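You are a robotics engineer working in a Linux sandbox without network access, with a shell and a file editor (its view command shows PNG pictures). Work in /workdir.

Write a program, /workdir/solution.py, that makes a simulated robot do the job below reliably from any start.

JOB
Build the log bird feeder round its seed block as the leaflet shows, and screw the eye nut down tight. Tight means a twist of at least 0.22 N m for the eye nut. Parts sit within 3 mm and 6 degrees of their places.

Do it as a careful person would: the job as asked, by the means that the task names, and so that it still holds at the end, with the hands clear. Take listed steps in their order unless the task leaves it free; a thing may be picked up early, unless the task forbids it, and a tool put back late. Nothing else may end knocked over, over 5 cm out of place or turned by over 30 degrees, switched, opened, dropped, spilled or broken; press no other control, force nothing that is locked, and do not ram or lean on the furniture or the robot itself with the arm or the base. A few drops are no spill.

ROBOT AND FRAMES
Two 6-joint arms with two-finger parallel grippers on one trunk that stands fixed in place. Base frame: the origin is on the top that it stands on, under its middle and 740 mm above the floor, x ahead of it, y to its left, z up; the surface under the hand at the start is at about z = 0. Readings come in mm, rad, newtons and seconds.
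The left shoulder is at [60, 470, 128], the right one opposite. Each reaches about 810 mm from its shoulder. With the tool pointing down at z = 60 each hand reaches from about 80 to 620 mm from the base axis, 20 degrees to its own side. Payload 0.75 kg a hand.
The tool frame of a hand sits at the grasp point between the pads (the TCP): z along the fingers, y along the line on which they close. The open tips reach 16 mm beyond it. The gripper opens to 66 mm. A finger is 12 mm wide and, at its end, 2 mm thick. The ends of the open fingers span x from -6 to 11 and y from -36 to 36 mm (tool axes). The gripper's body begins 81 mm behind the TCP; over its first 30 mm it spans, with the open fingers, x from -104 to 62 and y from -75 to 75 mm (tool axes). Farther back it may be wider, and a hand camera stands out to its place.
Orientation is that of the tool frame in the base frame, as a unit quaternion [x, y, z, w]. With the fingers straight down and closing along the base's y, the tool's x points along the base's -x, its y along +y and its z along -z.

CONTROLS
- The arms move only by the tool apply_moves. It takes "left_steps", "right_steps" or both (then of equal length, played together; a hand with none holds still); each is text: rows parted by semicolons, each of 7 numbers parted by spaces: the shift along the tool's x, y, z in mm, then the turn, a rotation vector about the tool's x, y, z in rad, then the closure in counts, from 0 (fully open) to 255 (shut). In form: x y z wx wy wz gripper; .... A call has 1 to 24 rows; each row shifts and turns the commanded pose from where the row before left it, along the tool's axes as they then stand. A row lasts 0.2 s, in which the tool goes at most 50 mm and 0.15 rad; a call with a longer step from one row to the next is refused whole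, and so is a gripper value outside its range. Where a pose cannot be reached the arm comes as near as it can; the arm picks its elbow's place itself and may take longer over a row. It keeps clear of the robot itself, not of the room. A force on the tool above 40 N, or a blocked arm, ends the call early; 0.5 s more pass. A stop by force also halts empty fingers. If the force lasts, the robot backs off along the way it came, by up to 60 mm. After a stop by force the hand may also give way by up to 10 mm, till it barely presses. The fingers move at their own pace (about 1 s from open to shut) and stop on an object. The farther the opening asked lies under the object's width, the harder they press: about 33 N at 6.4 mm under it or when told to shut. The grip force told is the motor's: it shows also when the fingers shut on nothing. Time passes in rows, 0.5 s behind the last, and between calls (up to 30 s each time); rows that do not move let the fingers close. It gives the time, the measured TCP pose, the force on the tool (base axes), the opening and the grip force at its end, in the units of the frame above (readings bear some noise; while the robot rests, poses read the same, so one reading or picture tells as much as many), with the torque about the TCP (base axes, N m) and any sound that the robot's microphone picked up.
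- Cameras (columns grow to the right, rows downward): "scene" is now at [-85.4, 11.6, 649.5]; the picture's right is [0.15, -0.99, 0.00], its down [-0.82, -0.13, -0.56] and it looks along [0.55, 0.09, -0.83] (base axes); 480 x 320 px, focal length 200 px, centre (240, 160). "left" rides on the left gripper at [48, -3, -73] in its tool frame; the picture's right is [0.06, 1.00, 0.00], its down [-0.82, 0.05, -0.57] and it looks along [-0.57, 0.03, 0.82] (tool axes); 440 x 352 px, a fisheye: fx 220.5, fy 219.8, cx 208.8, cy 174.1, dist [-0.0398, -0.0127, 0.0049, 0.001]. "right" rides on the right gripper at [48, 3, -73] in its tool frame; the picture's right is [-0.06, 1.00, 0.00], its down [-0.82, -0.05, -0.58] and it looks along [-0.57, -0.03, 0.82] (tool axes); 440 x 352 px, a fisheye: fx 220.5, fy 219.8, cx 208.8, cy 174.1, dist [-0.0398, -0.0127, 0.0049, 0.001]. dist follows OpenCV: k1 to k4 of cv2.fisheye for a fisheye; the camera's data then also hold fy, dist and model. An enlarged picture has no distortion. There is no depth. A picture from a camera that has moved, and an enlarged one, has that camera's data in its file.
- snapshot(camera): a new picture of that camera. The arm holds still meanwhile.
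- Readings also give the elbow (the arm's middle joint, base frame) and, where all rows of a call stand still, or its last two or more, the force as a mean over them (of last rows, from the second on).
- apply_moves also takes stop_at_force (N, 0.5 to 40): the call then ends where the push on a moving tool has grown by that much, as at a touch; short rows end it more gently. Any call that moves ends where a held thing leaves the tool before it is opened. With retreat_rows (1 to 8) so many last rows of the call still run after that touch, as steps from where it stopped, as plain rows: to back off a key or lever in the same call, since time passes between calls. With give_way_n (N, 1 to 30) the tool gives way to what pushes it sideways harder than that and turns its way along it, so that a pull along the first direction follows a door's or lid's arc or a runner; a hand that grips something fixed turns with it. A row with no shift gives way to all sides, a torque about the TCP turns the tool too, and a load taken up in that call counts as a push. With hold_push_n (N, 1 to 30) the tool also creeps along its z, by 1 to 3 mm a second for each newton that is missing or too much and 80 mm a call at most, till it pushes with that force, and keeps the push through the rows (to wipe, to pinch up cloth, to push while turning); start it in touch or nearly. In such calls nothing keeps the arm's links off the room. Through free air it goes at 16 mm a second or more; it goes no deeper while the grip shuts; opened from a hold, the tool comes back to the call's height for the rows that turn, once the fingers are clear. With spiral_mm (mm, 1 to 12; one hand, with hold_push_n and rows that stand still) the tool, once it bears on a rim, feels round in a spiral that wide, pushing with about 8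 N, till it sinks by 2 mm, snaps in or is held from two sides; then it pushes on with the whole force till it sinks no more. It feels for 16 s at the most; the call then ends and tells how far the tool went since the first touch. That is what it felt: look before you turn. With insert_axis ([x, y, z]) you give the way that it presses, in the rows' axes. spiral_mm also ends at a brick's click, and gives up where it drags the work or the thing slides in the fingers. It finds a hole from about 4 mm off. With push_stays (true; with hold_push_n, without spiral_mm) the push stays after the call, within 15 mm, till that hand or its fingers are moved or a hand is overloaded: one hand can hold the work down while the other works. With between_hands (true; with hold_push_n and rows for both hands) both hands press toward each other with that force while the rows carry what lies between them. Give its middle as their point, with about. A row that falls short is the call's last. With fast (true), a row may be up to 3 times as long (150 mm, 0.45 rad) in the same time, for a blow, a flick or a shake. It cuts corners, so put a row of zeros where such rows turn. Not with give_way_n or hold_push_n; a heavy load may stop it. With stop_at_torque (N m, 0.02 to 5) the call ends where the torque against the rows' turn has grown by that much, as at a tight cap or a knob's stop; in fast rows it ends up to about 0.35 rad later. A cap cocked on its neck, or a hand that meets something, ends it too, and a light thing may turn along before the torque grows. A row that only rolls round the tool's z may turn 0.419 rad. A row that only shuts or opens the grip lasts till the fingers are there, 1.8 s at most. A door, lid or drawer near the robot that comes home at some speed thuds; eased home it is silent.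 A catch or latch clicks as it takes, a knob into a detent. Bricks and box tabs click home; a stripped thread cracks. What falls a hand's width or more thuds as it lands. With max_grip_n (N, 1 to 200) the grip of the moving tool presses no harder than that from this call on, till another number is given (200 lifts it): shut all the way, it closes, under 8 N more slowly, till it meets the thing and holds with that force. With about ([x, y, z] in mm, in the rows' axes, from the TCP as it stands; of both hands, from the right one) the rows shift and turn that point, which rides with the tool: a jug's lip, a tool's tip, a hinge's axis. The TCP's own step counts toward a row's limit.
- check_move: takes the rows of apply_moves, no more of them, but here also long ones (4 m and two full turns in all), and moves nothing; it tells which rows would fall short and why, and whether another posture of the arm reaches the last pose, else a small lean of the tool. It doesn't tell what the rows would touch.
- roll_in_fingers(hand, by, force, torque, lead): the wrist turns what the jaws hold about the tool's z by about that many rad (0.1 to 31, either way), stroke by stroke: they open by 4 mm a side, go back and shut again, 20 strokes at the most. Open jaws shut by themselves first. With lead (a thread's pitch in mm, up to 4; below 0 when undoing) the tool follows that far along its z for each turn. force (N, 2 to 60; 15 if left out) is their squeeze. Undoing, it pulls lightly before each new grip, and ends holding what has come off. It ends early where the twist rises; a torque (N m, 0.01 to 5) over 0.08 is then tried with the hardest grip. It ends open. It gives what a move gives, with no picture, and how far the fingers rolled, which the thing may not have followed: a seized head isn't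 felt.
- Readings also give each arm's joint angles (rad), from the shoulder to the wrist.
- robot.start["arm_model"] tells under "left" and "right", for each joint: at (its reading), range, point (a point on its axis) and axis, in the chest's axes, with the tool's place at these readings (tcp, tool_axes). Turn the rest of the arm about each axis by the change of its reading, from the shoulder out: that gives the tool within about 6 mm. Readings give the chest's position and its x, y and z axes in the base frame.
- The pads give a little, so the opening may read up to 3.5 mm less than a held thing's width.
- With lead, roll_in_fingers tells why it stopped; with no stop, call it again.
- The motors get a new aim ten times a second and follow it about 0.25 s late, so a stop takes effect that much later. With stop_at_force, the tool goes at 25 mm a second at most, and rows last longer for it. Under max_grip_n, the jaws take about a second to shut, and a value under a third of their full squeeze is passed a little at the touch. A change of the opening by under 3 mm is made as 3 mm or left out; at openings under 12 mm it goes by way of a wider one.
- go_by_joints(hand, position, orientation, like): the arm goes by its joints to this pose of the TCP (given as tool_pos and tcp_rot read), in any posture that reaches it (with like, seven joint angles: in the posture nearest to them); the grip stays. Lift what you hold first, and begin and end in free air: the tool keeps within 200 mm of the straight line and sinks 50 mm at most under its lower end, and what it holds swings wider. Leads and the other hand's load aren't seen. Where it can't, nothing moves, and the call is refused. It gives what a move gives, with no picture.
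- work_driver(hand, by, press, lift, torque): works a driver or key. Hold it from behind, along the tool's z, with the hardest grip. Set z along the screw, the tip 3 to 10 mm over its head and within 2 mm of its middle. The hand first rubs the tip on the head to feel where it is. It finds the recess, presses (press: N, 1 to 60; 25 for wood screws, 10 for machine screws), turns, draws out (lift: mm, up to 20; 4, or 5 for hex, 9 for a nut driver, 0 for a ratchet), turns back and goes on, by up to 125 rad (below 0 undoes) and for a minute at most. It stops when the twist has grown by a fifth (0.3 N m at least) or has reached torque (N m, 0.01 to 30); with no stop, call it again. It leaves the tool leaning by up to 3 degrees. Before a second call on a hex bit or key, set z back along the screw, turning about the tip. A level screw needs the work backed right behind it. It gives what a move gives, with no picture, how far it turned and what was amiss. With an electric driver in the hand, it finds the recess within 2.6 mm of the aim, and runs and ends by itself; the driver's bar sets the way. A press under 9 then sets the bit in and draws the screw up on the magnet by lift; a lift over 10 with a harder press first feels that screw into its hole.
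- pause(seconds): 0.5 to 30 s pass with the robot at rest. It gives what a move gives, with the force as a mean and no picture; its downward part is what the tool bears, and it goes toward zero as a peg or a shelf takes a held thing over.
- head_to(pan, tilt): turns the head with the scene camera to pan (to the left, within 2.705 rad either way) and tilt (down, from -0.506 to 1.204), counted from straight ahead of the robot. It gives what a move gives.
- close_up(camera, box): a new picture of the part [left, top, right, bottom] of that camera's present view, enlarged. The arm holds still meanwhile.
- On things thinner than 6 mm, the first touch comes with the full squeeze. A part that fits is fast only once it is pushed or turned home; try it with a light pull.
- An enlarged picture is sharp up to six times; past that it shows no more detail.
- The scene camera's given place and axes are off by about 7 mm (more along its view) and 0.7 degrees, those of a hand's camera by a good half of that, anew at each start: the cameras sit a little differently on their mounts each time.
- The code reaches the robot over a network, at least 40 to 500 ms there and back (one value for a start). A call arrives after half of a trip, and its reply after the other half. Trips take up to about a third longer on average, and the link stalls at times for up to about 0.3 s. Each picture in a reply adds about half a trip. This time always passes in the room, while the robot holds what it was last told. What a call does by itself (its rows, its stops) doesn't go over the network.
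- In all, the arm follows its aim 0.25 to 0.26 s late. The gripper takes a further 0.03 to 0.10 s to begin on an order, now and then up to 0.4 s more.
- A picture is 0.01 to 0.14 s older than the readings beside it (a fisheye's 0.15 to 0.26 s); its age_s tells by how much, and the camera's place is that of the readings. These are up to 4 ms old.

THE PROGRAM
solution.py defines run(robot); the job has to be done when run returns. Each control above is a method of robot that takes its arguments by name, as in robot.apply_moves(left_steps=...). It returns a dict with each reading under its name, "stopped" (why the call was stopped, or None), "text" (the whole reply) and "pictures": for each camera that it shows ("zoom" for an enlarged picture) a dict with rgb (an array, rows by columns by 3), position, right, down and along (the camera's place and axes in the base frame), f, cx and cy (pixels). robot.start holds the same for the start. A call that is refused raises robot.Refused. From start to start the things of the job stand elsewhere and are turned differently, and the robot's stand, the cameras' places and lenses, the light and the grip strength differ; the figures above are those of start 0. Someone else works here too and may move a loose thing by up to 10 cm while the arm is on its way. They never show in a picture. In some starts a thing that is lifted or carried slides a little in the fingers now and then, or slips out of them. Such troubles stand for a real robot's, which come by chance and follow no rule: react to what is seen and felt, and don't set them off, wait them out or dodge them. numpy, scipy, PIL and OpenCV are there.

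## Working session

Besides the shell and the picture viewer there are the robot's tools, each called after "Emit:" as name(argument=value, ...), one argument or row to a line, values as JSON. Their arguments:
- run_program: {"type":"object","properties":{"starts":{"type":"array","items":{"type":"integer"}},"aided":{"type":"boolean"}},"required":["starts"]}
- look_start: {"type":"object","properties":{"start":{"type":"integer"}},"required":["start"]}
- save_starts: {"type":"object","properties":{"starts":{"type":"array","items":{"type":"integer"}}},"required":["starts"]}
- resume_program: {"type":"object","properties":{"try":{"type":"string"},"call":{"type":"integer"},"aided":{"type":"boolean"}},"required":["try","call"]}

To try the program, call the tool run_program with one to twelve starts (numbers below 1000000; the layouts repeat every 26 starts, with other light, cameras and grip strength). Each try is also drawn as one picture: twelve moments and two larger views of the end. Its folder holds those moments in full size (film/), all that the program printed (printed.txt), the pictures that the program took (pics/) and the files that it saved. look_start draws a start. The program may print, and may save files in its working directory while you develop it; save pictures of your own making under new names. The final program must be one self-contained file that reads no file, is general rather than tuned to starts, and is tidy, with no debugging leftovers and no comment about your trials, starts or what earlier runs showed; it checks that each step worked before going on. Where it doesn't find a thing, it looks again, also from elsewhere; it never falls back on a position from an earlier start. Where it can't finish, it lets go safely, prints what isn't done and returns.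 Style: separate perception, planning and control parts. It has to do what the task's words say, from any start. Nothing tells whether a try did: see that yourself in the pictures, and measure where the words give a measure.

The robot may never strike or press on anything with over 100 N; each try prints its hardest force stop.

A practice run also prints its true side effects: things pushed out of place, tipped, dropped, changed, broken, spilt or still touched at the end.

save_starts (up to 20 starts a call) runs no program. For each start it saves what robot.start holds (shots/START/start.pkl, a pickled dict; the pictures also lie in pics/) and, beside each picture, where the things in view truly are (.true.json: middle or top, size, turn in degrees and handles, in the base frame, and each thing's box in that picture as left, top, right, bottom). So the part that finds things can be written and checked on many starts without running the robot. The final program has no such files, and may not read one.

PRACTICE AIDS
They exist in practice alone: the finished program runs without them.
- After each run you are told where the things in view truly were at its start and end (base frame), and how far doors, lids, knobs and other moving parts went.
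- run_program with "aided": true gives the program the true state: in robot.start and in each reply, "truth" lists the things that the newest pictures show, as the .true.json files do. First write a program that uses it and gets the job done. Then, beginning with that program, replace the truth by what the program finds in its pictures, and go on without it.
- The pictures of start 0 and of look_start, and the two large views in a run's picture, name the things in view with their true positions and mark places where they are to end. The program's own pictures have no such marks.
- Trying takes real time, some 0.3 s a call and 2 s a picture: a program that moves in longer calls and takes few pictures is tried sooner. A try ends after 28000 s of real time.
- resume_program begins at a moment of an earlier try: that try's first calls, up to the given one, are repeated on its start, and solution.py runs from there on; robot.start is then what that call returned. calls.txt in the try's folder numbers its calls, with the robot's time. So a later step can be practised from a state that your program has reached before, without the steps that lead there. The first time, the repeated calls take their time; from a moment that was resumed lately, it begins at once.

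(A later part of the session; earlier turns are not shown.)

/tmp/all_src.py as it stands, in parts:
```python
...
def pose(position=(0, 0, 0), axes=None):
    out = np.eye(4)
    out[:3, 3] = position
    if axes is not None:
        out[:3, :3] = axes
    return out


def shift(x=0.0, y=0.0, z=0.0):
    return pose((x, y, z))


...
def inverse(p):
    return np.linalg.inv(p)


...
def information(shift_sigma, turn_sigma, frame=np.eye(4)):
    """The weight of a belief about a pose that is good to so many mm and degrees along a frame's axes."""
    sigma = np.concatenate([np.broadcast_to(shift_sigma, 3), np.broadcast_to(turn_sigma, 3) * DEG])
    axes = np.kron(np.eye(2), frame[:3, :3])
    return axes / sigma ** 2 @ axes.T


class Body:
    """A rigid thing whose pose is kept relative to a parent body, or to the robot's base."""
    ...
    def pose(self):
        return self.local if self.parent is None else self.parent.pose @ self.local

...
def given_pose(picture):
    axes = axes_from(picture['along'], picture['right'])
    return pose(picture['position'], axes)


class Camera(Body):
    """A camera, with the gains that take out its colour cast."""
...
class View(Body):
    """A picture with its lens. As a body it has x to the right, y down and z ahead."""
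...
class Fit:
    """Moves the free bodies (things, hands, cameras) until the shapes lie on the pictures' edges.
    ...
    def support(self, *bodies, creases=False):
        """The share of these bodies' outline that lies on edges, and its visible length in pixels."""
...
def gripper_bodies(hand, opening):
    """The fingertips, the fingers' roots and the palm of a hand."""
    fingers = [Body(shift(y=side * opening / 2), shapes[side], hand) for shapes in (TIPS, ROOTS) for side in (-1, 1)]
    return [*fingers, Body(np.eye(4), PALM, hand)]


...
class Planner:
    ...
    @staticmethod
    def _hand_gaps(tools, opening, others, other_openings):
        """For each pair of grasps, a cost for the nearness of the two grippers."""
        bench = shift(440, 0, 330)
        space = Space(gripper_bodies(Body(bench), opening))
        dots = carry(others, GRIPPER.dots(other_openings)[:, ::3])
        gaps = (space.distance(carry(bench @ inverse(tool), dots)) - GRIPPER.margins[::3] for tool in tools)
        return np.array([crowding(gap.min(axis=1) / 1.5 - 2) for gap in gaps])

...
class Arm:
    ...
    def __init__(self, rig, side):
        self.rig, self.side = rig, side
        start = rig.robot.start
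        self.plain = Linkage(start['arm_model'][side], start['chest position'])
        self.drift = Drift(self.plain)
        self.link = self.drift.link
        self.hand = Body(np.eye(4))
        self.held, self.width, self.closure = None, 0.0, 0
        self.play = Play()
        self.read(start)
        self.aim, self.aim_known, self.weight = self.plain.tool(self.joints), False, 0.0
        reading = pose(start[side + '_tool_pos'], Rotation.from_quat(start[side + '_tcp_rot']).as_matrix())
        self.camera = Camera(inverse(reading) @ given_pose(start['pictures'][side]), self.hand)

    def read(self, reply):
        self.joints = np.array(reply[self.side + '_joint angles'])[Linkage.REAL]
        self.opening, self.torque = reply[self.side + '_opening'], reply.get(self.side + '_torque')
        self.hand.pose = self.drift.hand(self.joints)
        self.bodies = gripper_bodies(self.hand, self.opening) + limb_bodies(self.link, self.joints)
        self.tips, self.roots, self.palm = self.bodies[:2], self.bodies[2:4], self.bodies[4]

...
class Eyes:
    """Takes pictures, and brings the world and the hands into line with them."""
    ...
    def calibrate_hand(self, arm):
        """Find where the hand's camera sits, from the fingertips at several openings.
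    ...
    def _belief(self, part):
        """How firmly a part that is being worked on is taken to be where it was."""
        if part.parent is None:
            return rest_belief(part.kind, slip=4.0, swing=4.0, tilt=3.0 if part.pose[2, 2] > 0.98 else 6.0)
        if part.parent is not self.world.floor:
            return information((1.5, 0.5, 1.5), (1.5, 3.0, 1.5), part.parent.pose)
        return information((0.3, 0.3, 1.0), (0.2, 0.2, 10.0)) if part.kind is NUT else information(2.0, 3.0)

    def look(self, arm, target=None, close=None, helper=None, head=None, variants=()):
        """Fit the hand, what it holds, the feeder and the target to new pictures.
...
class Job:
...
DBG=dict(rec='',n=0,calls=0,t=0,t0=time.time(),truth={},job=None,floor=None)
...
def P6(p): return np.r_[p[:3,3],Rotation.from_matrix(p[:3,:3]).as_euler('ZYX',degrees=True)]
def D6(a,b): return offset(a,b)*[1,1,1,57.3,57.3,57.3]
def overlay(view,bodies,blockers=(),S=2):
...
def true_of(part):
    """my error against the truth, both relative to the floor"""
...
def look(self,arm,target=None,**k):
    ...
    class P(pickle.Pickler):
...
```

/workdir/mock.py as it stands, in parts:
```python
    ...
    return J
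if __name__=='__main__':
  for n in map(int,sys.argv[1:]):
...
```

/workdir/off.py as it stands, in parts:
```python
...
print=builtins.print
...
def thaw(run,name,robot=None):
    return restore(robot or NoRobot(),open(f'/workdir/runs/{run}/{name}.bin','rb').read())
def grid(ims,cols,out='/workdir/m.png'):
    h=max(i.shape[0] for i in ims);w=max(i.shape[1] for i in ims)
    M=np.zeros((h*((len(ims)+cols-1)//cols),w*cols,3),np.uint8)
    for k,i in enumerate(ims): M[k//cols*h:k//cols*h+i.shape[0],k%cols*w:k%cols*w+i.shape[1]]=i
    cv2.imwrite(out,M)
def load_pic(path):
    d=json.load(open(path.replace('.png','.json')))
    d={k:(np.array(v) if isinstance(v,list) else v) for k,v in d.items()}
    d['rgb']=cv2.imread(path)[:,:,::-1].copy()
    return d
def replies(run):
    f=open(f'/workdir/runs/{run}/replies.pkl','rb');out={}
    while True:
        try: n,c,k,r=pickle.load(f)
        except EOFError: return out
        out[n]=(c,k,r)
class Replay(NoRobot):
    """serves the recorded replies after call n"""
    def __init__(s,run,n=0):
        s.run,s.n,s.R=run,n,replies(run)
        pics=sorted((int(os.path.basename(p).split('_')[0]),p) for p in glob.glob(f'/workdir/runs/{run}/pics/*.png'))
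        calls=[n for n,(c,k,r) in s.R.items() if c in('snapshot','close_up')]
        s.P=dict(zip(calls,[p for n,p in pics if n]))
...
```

View /workdir/runs/048_start196/L036_0.jpg

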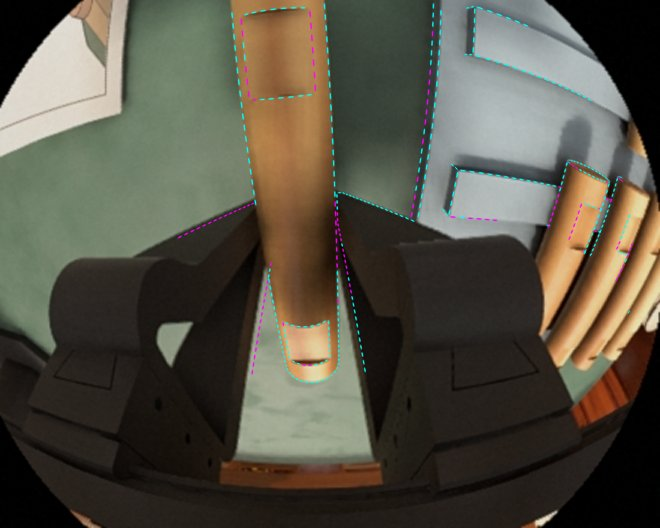

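```bash
cd /workdir && sed -n 40,70p off.py; cat > t83.py <<'E'
from off import *
def relook(run,n):
    J,(arm,target,k)=thaw(run,'look_%03d'%n)
    J.rig.robot=Replay(run,DBG['calls']);DBG['n']=n-1
    return J,arm,target,k
run=sys.argv[1]
for n in map(int,sys.argv[2:]):
    J,arm,target,k=relook(run,n)
    old=Eyes._find_notches
    def fn(s,sights,part,before):
        keep=part.pose
        for al in range(-30,31,5):
            part.pose=before@shift(x=al)
            for sl in ((2.0,1.2),(4.0,2.0,1.2)):
                part.pose=before@shift(x=al)
                f=Fit([(v,[part],b) for v,_,b in sights],{part:s._belief(part)}).run(sl)
                print(al,'-> %.1f'%(inverse(before)@part.pose)[0,3],'rim %.2f/%d'%f.support(part),'all %.2f/%d'%f.support(part,creases=True),true_of(part)[:26],end=' | ')
            print()
        part.pose=keep
        return old(s,sights,part,before)
    Eyes._find_notches=fn
    J.eyes.look(arm,target,**k);Eyes._find_notches=old
E
python3 t83.py 048_start196 23 | cut -c1-250
```

```text
        if name.startswith('_'): raise AttributeError(name)
        def f(**k):
            s.n+=1;c,kk,r=s.R[s.n];assert c==name,(s.n,c,name)
            r=dict(r);r['pictures']={p.split('_')[-1][:-4]:load_pic(p) for p in [s.P.get(s.n)] if p}
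            return r
        return f
def replay(run,name):
    rb=Replay(run);J,extra=thaw(run,name,rb);rb.n=DBG['calls'];return J,extra
-30 -> -29.9 rim 0.25/264 all 0.25/419 Terr [18.3  5.8 -1.2] yaw  | -30 -> -29.6 rim 0.25/276 all 0.27/433 Terr [18.1  5.5 -2.1] yaw  | 
-25 -> -24.6 rim 0.24/278 all 0.25/443 Terr [13.2  4.6 -1.2] yaw  | -25 -> -24.7 rim 0.25/293 all 0.27/459 Terr [13.3  4.4 -1.4] yaw  | 
-20 -> -19.9 rim 0.23/303 all 0.23/477 Terr [ 8.6  3.8 -1.1] yaw  | -20 -> -19.7 rim 0.25/300 all 0.25/475 Terr [ 8.4  3.3 -0.2] yaw  | 
-15 -> -14.7 rim 0.25/330 all 0.25/517 Terr [ 3.5  2.6 -0.4] yaw  | -15 -> -14.6 rim 0.26/330 all 0.25/518 Terr [ 3.5  2.2 -0.3] yaw  | 
-10 -> -10.2 rim 0.22/348 all 0.20/554 Terr [-0.9  1.7 -0.5] yaw  | -10 -> -10.0 rim 0.22/348 all 0.24/547 Terr [-1.1  1.4  0.4] yaw  | 
-5 -> -4.9 rim 0.20/377 all 0.18/596 Terr [-6.1  0.6 -0.3] yaw  | -5 -> -5.0 rim 0.18/381 all 0.17/601 Terr [-6.   0.7 -0.7] yaw  | 
0 -> -0.2 rim 0.18/407 all 0.17/637 Terr [-10.7  -0.4   0.2] y | 0 -> -0.3 rim 0.18/403 all 0.17/633 Terr [-10.6  -0.4   0.2] y | 
5 -> 5.2 rim 0.13/434 all 0.14/668 Terr [-16.   -1.4  -0.1] y | 5 -> 5.2 rim 0.16/447 all 0.16/684 Terr [-15.9  -2.    0.6] y | 
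10 -> 9.8 rim 0.12/468 all 0.14/722 Terr [-20.5  -2.3  -0.2] y | 10 -> 10.5 rim 0.14/479 all 0.13/733 Terr [-21.1  -2.9   1. ] y | 
15 -> 14.7 rim 0.12/497 all 0.13/766 Terr [-25.3  -3.4   0.3] y | 15 -> 15.9 rim 0.13/513 all 0.14/783 Terr [-26.4  -3.9   1. ] y | 
20 -> 19.6 rim 0.13/446 all 0.13/730 Terr [-30.1  -4.5   0.4] y | 20 -> 21.0 rim 0.15/450 all 0.15/732 Terr [-31.4  -5.    1. ] y | 
25 -> 24.7 rim 0.11/424 all 0.11/714 Terr [-35.1  -5.4  -0.1] y | 25 -> 25.2 rim 0.18/434 all 0.17/721 Terr [-35.4  -6.1   1.8] y | 
30 -> 29.7 rim 0.12/430 all 0.11/637 Terr [-40.   -6.5   0. ] y | 30 -> 30.4 rim 0.16/428 all 0.15/637 Terr [-40.5  -7.2   1.3] y | 
  L23 c128 r share 0.59/1872 0.27/439 hand [-6.5  9.   2.3  1.4 -0.1  0.4] held [-25.8  -1.7  20.5  -0.9   2.9  -1.2] fl [ 1.1 -0.9  0. ] Terr [21.6  5.  -0.3] yaw -0 tilt 3/1  BEST [-0.3 -0.6  0.4 -0.1  0.1 -0.4] 0.32 slide 0.07[32.9  7.7 -3.2 -0.  
```

```bash
cd /workdir && cat > t84.py <<'E'
from off import *
ims=[]
for run in sys.argv[1:]:
    J,_=thaw(run,sorted((os.path.basename(p)[:-4] for p in glob.glob(f'/workdir/runs/{run}/cp_*.bin')),key=lambda s:int(s[3:]))[0])
    rb=Replay(run);R=rb.R
    for arm in J.rig.arms:
        cs=[n for n,(c,k,r) in R.items() if c=='close_up' and k['camera']==arm.side and n<26][:3]
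        for n in cs:
            arm.read(R[n][2]);v=View(load_pic(rb.P[n]),arm.camera)
            v2=View(load_pic(rb.P[n]),arm.camera);v2.rgb=255*(v2.rgb/255)**0.6
            tr=overlay(v,arm.tips,arm.roots,1);m=np.any(tr!=v.rgb[:,:,::-1].astype(np.uint8),axis=2)
            im=v2.rgb[:,:,::-1].astype(np.uint8).copy();im[m]=tr[m];ims.append(im)
        print(arm.side,P6(arm.camera.local),Fit([(v,arm.tips,arm.roots)],{arm.camera:information(.01,.001)}).run((1,)).support(*arm.tips))
grid(ims,3,'/tmp/m.png')
E
python3 t84.py 048_start196; sed -n 120,159p src/b_shapes.py
```

```text
        solids.append(Solid(block((x - RAIL_HALF, y - h, TRAY_TOP), (x + RAIL_HALF, y + h, RAIL_TOP)), TRAY))
    solids += [Solid(extrude(circle(PEG_R, 12) + peg, 2, TRAY_TOP, PEG_TOP), TRAY) for peg in PEGS]
    return Shape(solids, step=4.0)


def leaflet_shape():
    """The sheet leans back from its foot line, which runs along y through the origin."""
    section = [(0, 0), (-LEAF_THICK, 0), (-LEAF_BACK, LEAF_TOP), (-LEAF_BACK - LEAF_THICK, LEAF_TOP - 1)]
    rib = [(-LEAF_THICK, 0), (10 - LEAF_BASE, 0), np.multiply(section[-1], 0.85)]
    pieces = [extrude(section, 1, -LEAF_HALF, LEAF_HALF),
              block((-LEAF_BASE, -LEAF_HALF, 0), (-LEAF_THICK, LEAF_HALF, 2))]
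    pieces += [extrude(rib, 1, side * LEAF_RIB - 2, side * LEAF_RIB + 2) for side in (-1, 1)]
    return Shape([Solid(piece, PAPER) for piece in pieces], step=6.0)


def finger_sections(side):
    return [block((a, inner, z), (b, outer, z)) * (1, side, 1) for z, a, b, inner, outer in FINGER]


def fingertip_shape(side):
    return Shape([Solid(np.vstack(finger_sections(side)[:2]), BLACK)], step=2.0, creases=False)


def finger_root_shape(side):
    sections = finger_sections(side)
    return Shape([Solid(np.vstack(pair), BLACK) for pair in zip(sections[1:], sections[2:])], step=6.0)


def palm_shape():
    boxes = [((-17, -76, -102), (23, 76, -77)), ((-35, -30, -142), (20, 30, -98)),
             ((-108, -24, -142), (-34, 24, -95)), ((-35, -35, -215), (35, 35, -140)),
             ((20, -9, -97), (62, 9, -74))]
    return Shape([Solid(block(*b), BLACK) for b in boxes], step=8.0)


def limb_shape():
    """The upper arm or the forearm, along z from the joint that carries it."""
    return Shape([Solid(extrude(circle(42, 8), 2, -20, 320), BLACK)], step=12.0)

Traceback (most recent call last):
  File "/workdir/t84.py", line 9, in <module>
    arm.read(R[n][2]);v=View(load_pic(rb.P[n]),arm.camera)
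    ~~~~~~~~^^^^^^^^^
  File "/tmp/all_src.py", line 2061, in read
    self.joints = np.array(reply[self.side + '_joint angles'])[Linkage.REAL]
                           ~~~~~^^^^^^^^^^^^^^^^^^^^^^^^^^^^^
KeyError: 'left_joint angles'
```

View /tmp/m.png

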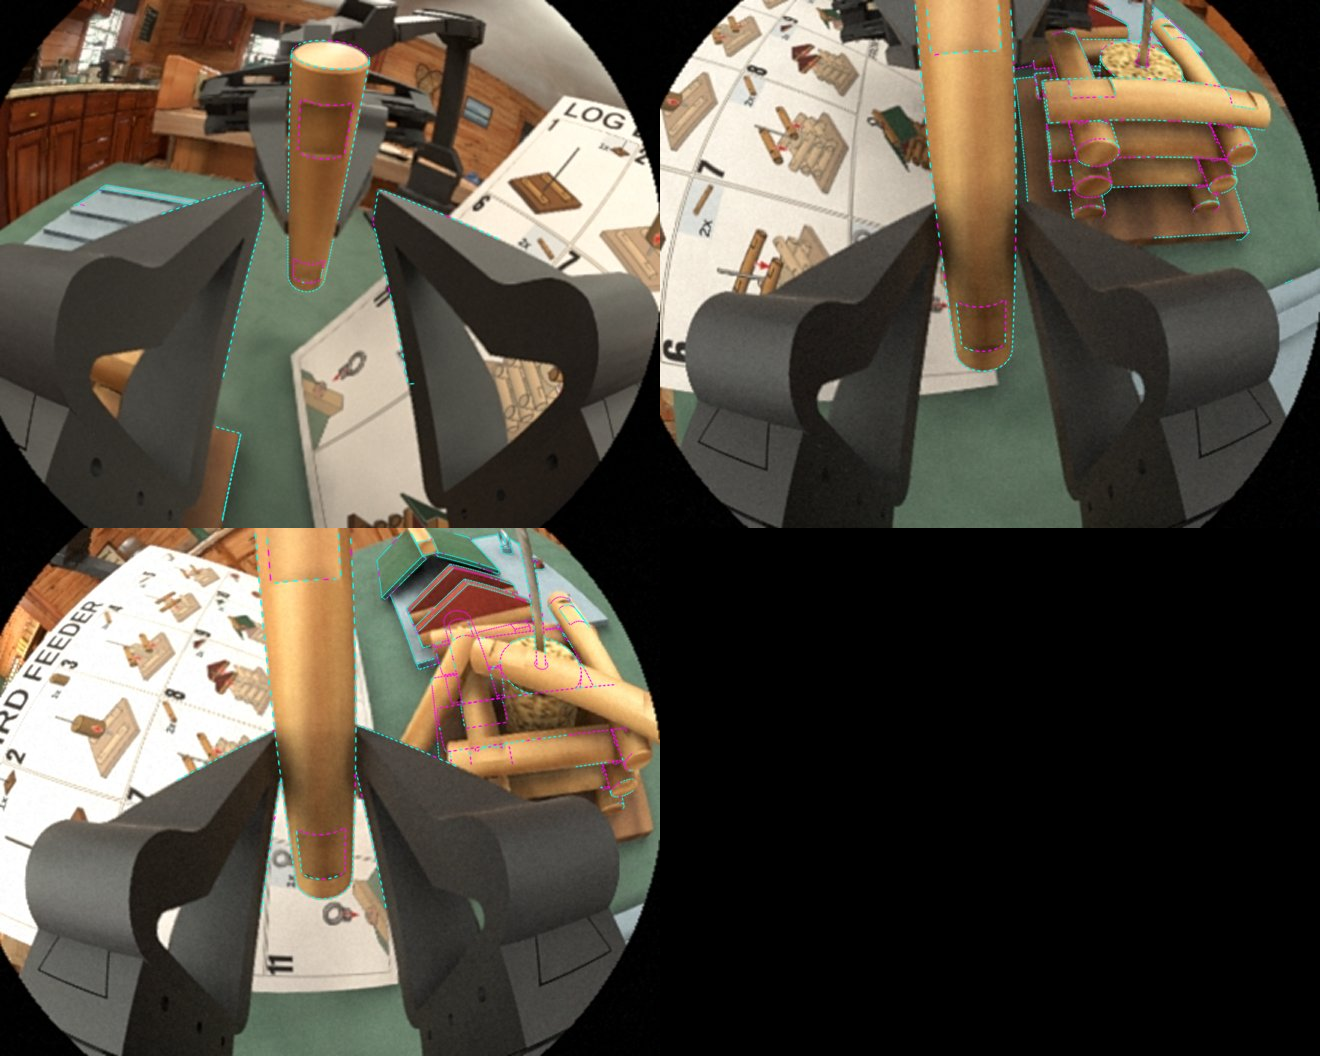

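```bash
cd /workdir && sed -i 's/arm.read(R\[n\]\[2\])/arm.read(R[n-1][2])/' t84.py && python3 t84.py 048_start196
```

```text
left [ 47.5  -0.9 -71.   86.9   0.4 -34.9] (np.float64(0.8505527996030225), np.float64(620.0325272985527))
right [ 47.1   5.3 -74.1  93.2  -0.6 -35. ] (np.float64(0.23079393674969598), np.float64(619.2443094567625))
```

View /tmp/m.png

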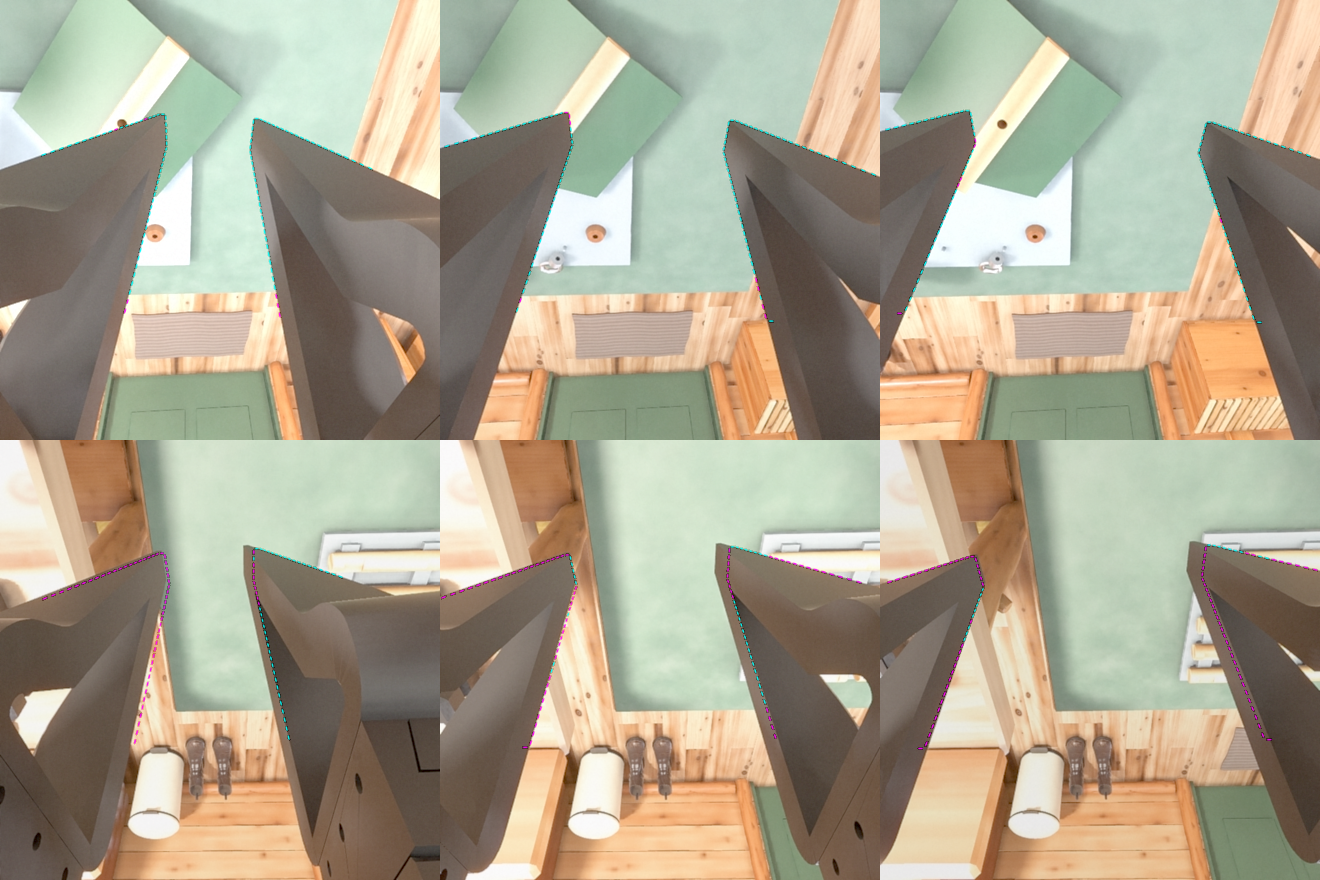

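```bash
cd /workdir && ls -d runs/04[1-8]_* | wc -l; cat > t85.py <<'E'
from off import *
import pickle
def load(run):
    cache=f'/tmp/cal_{run}.pkl'
    if os.path.exists(cache): return pickle.load(open(cache,'rb'))
    f=open(f'/workdir/runs/{run}/replies.pkl','rb');R={}
    for _ in range(30):
        n,c,k,r=pickle.load(f);R[n]=(c,k,r)
    pics=sorted((int(os.path.basename(p).split('_')[0]),p) for p in glob.glob(f'/workdir/runs/{run}/pics/*.png'))
    P=dict(zip([n for n,(c,k,r) in R.items() if c in('snapshot','close_up')],[p for n,p in pics if n]))
    out={}
    for side in ('left','right'):
        ns=[n for n,(c,k,r) in R.items() if c in('snapshot','close_up') and k['camera']==side and n<24][:4]
        r=R[ns[1]-1][2];pic=load_pic(P[ns[0]])
        reading=pose(R[ns[0]-1][2][side+'_tool_pos'],Rotation.from_quat(R[ns[0]-1][2][side+'_tcp_rot']).as_matrix())
        out[side]=(R[ns[0]-1][2],inverse(reading)@given_pose(pic),pic,[(R[n-1][2][side+'_opening'],load_pic(P[n])) for n in ns[1:]],reading)
    pickle.dump(out,open(cache,'wb'));return out
class A: pass
def calib(run,side):
    r,given,pic,shots,reading=load(run)[side]
    arm=A();arm.side=side;arm.hand=Body(reading);arm.camera=Camera(given,arm.hand);it=iter(shots);st={}
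    def spread(o):
        op,st['p']=next(it);b=gripper_bodies(arm.hand,op);arm.tips,arm.roots=b[:2],b[2:4];st.setdefault('all',[]).append((st['p'],arm.tips,arm.roots))
    arm.spread=spread
    e=Eyes(None,None);e._picture=lambda c,box=None: pic if box is None else st['p']
    t=time.time();e.calibrate_hand(arm);t=time.time()-t
    S=[(View(p,arm.camera),t_,r_) for p,t_,r_ in st['all']]
    f=Fit(S,{arm.camera:information(.01,.001)}).run((1,))
    return arm,S,[f.support(*[t_[k] for _,t_,_ in S])[0] for k in (0,1)],D6(arm.camera.local,given),t
if __name__=='__main__':
  for run in sorted(os.path.basename(p) for p in glob.glob('/workdir/runs/'+sys.argv[1])):
    try: out=[calib(run,s) for s in ('left','right')]
    except Exception as e: print(run,'x',repr(e)[:60]);continue
    print(run[:3],run[9:],*['%.2f %.2f %s %.1fs'%(*o[2],o[3],o[4]) for o in out],'<<<'*int(min(min(o[2]) for o in out)<0.6))
E
time python3 t85.py '04[4-8]_*'
```

```text
62
044 101 0.88 0.86 [ 0.4  0.4 -0.9 -0.  -0.2 -0.1] 0.3s 0.41 0.78 [-3.1  0.8  1.5  0.3 -0.1  0.1] 0.3s <<<
044 104 0.87 0.90 [ 2.4 -0.2 -2.2 -0.4 -0.1 -0.2] 0.3s 0.78 0.73 [ 1.4  2.1 -1.4 -0.  -0.1  0.1] 0.3s 
044 107 0.85 0.83 [-1.  -2.6  2.8  0.  -0.1 -0.1] 0.2s 0.75 0.81 [-1.6  0.1 -6.5  0.1 -0.2  0.2] 0.5s 
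044 108 0.78 0.85 [-3.3  3.3  7.4 -0.1 -0.  -0.3] 0.3s 0.54 0.57 [-2.1 -3.5  3.9 -0.1 -0.  -0.1] 0.3s <<<
044 110 0.93 0.83 [-1.7  0.1 -0.9  0.1  0.1 -0.5] 0.4s 0.72 0.79 [0.2 1.2 8.7 0.5 0.3 0.1] 0.4s 
044 86 0.81 0.84 [ 4.1  0.7 -4.6 -0.3 -0.4 -0. ] 0.2s 0.86 0.80 [-2.2  3.5  3.3  0.3  0.2  0.1] 0.2s 
044 87 0.78 0.82 [ 1.6 -1.2  3.1  0.1  0.4 -0.3] 0.2s 0.90 0.72 [ 2.2 -0.  -6.4  0.1  0.3  0.1] 0.2s 
044 91 0.89 0.97 [  3.6   1.2 -10.8  -0.1  -0.2  -0.1] 0.2s 0.47 0.75 [-7.9 -2.7  4.6 -0.  -0.5  0.5] 0.2s <<<
045 114 0.80 0.73 [-3.3 -2.8  7.9  0.  -0.1 -0.7] 0.2s 0.68 0.64 [ 1.4  2.9 -5.4 -0.  -0.  -0. ] 0.3s 
045 116 0.89 0.84 [ 0.7 -2.6  1.   0.1 -0.  -0.4] 0.2s 0.82 0.71 [-5.8 -0.5  2.2  0.3 -0.2  0.5] 0.2s 
045 118 0.83 0.81 [-4.   0.6  5.1  0.2  0.3 -0.1] 0.2s 0.64 0.77 [-4.8  2.3  3.1  0.3 -0.1 -0.4] 0.2s 
045 119 0.77 0.74 [ 2.1  1.5 -0.1 -0.3 -0.1 -0. ] 0.2s 0.85 0.79 [ 0.6  1.8 -5.3 -0.1 -0.1  0.2] 0.2s 
045 120 0.81 0.85 [ 4.4 -0.8  4.9  0.2  0.2 -0.2] 0.3s 0.72 0.71 [1.4 0.3 0.5 0.3 0.1 0. ] 0.2s 
045 122 0.79 0.84 [-1.8 -1.5  5.6 -0.2 -0.1  0.1] 0.2s 0.53 0.52 [-4.7 -1.3  4.8 -0.  -0.2  0.2] 0.2s <<<
045 123 0.93 0.85 [-0.6  0.2 -1.   0.2 -0.   0.4] 0.3s 0.94 0.82 [-7.7  2.5  1.   0.1 -0.4  0.4] 0.2s 
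045 124 0.86 0.81 [ 4.3  0.2 -3.5 -0.3  0.  -0.2] 0.2s 0.59 0.61 [ 1.3 -0.6 -4.9  0.1 -0.2 -0. ] 0.3s <<<
046 125 0.83 0.88 [ 0.7  2.   5.1  0.2 -0.1 -0.3] 0.2s 0.70 0.79 [ 2.9  4.4 -1.9  0.1 -0.5  0. ] 0.2s 
046 126 0.86 0.89 [ 0.4 -2.1  1.   0.3  0.1 -0.3] 0.2s 0.80 0.77 [-2.2  2.2  2.9  0.1 -0.3  0.4] 0.3s 
046 128 0.78 0.88 [ 2.3 -2.7  3.2 -0.1  0.   0. ] 0.3s 0.87 0.77 [-5.4 -0.3  4.6  0.2 -0.1  0.1] 0.3s 
046 129 0.84 0.87 [ 0.6  2.1 -2.9 -0.2  0.  -0. ] 0.3s 0.72 0.86 [ 1.6 -3.8 -4.9  0.1 -0.  -0.1] 0.2s 
046 140 0.78 0.85 [ 0.8 -3.1  1.  -0.2 -0.1 -0.1] 0.2s 0.84 0.85 [-1.   4.8 -1.3 -0.1 -0.3  0. ] 0.3s 
046 143 0.85 0.91 [ 0.2  1.1  4.2 -0.1  0.1 -0.4] 0.3s 0.63 0.79 [-3.5  0.3  5.9  0.2 -0.4 -0.1] 0.2s 
046 149 0.95 0.70 [-0.2 -1.2 -4.3 -0.2  0.3 -0.2] 0.3s 0.89 0.77 [-5.2  4.4  3.7  0.2 -0.3  0.3] 0.3s 
046 150 0.95 0.88 [-4.1  2.3 -2.   0.  -0.2 -0.1] 0.5s 0.87 0.79 [-0.5  2.2  7.1 -0.1  0.   0. ] 0.2s 
047 157 0.94 0.93 [ 1.5 -5.5 -1.3  0.1 -0.1  0.3] 0.4s 0.90 0.74 [10.7  1.4 -7.7 -0.2 -0.1  0.1] 0.3s 
047 158 0.87 0.89 [ 1.3  2.8  3.   0.2 -0.2 -0.2] 0.3s 0.95 0.82 [ 3.8 -0.1 -3.1  0.2 -0.3  0.4] 0.3s 
047 161 0.84 0.95 [-1.6  0.1 -2.8  0.2 -0.2 -0.2] 0.3s 0.85 0.75 [ 3.2  0.7 -6.   0.1  0.  -0.1] 0.3s 
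047 163 0.79 0.64 [ 4.1 -3.7  2.4 -0.   0.4 -0.2] 0.6s 0.89 0.74 [-2.3  0.9  1.6  0.4 -0.3 -0.2] 0.5s 
047 164 0.84 0.90 [-5.   0.9  3.3 -0.1 -0.2  0. ] 0.3s 0.96 0.79 [-6.3  1.1  0.4 -0.3  0.  -0.1] 0.3s 
047 167 0.84 0.95 [ 2.  -4.2 -4.   0.2  0.3  0.1] 0.3s 0.92 0.69 [ 0.3  2.1 -0.9  0.1 -0.2  0.2] 0.3s 
047 173 0.86 0.85 [ 4.4 -0.8 -5.2 -0.5  0.1  0.2] 0.3s 0.68 0.77 [ 0.2  1.1 -0.7  0.3 -0.1  0.1] 0.3s 
047 179 0.82 0.91 [-9.3  0.5  9.2 -0.3  0.2  0. ] 0.3s 0.72 0.70 [-5.4 -5.6  8.8  0.1 -0.1  0. ] 0.3s 
048 180 0.74 0.82 [-2.  -2.1  5.3 -0.1 -0.4  0. ] 0.2s 0.72 0.79 [ 0.2 -0.7 -4.  -0.2 -0.1  0.2] 0.2s 
048 181 0.87 0.82 [-8.  -3.6 -0.4 -0.3 -0.2 -0.7] 0.2s 0.74 0.70 [-2.   0.6 -0.3  0.2 -0.3  0. ] 0.2s 
048 184 0.94 0.96 [ 3.7 -0.4 -0.8  0.3 -0.3 -0.1] 0.2s 0.93 0.75 [-0.2  1.8 -4.   0.5 -0.1 -0.4] 0.2s 
048 186 0.82 0.89 [-2.5 -2.2  4.7 -0.3  0.5 -0.3] 0.2s 0.82 0.64 [  3.2  -4.5 -10.3   0.2   0.   -0. ] 0.3s 
048 188 0.91 0.90 [-6.1 -1.4  5.  -0.2  0.  -0.2] 0.2s 0.85 0.86 [ 0.4 -1.6  1.2  0.1 -0.4  0. ] 0.2s 
048 190 0.84 0.87 [ 3.9  2.3 -6.6  0.3 -0.2 -0.2] 0.3s 0.72 0.77 [ 4.5  1.  -4.  -0.1  0.1 -0.1] 0.3s 
048 192 0.77 0.74 [-2.7  2.9  5.4  0.1 -0.3  0. ] 0.3s 0.53 0.66 [ 0.  -2.   1.   0.1 -0.2  0.2] 0.3s <<<
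048 196 0.90 0.89 [-0.2  1.2  2.3 -0.5  0.3  0.3] 0.3s 0.18 0.48 [-0.4  2.4 -1.6  0.5  0.2 -0.2] 0.8s <<<
real	0m34.995s
user	0m28.964s
sys	0m0.951s
```

```bash
cd /workdir && wc -l src/*.py
```

```text
   266 src/a_geometry.py
   159 src/b_shapes.py
   135 src/b_tkinds.py
   444 src/c_vision.py
   328 src/d_search.py
    76 src/f_kinematics.py
   492 src/g_planning.py
   330 src/h_control.py
   291 src/i_looks.py
   359 src/j_hands.py
   220 src/k_job.py
  3100 total
```

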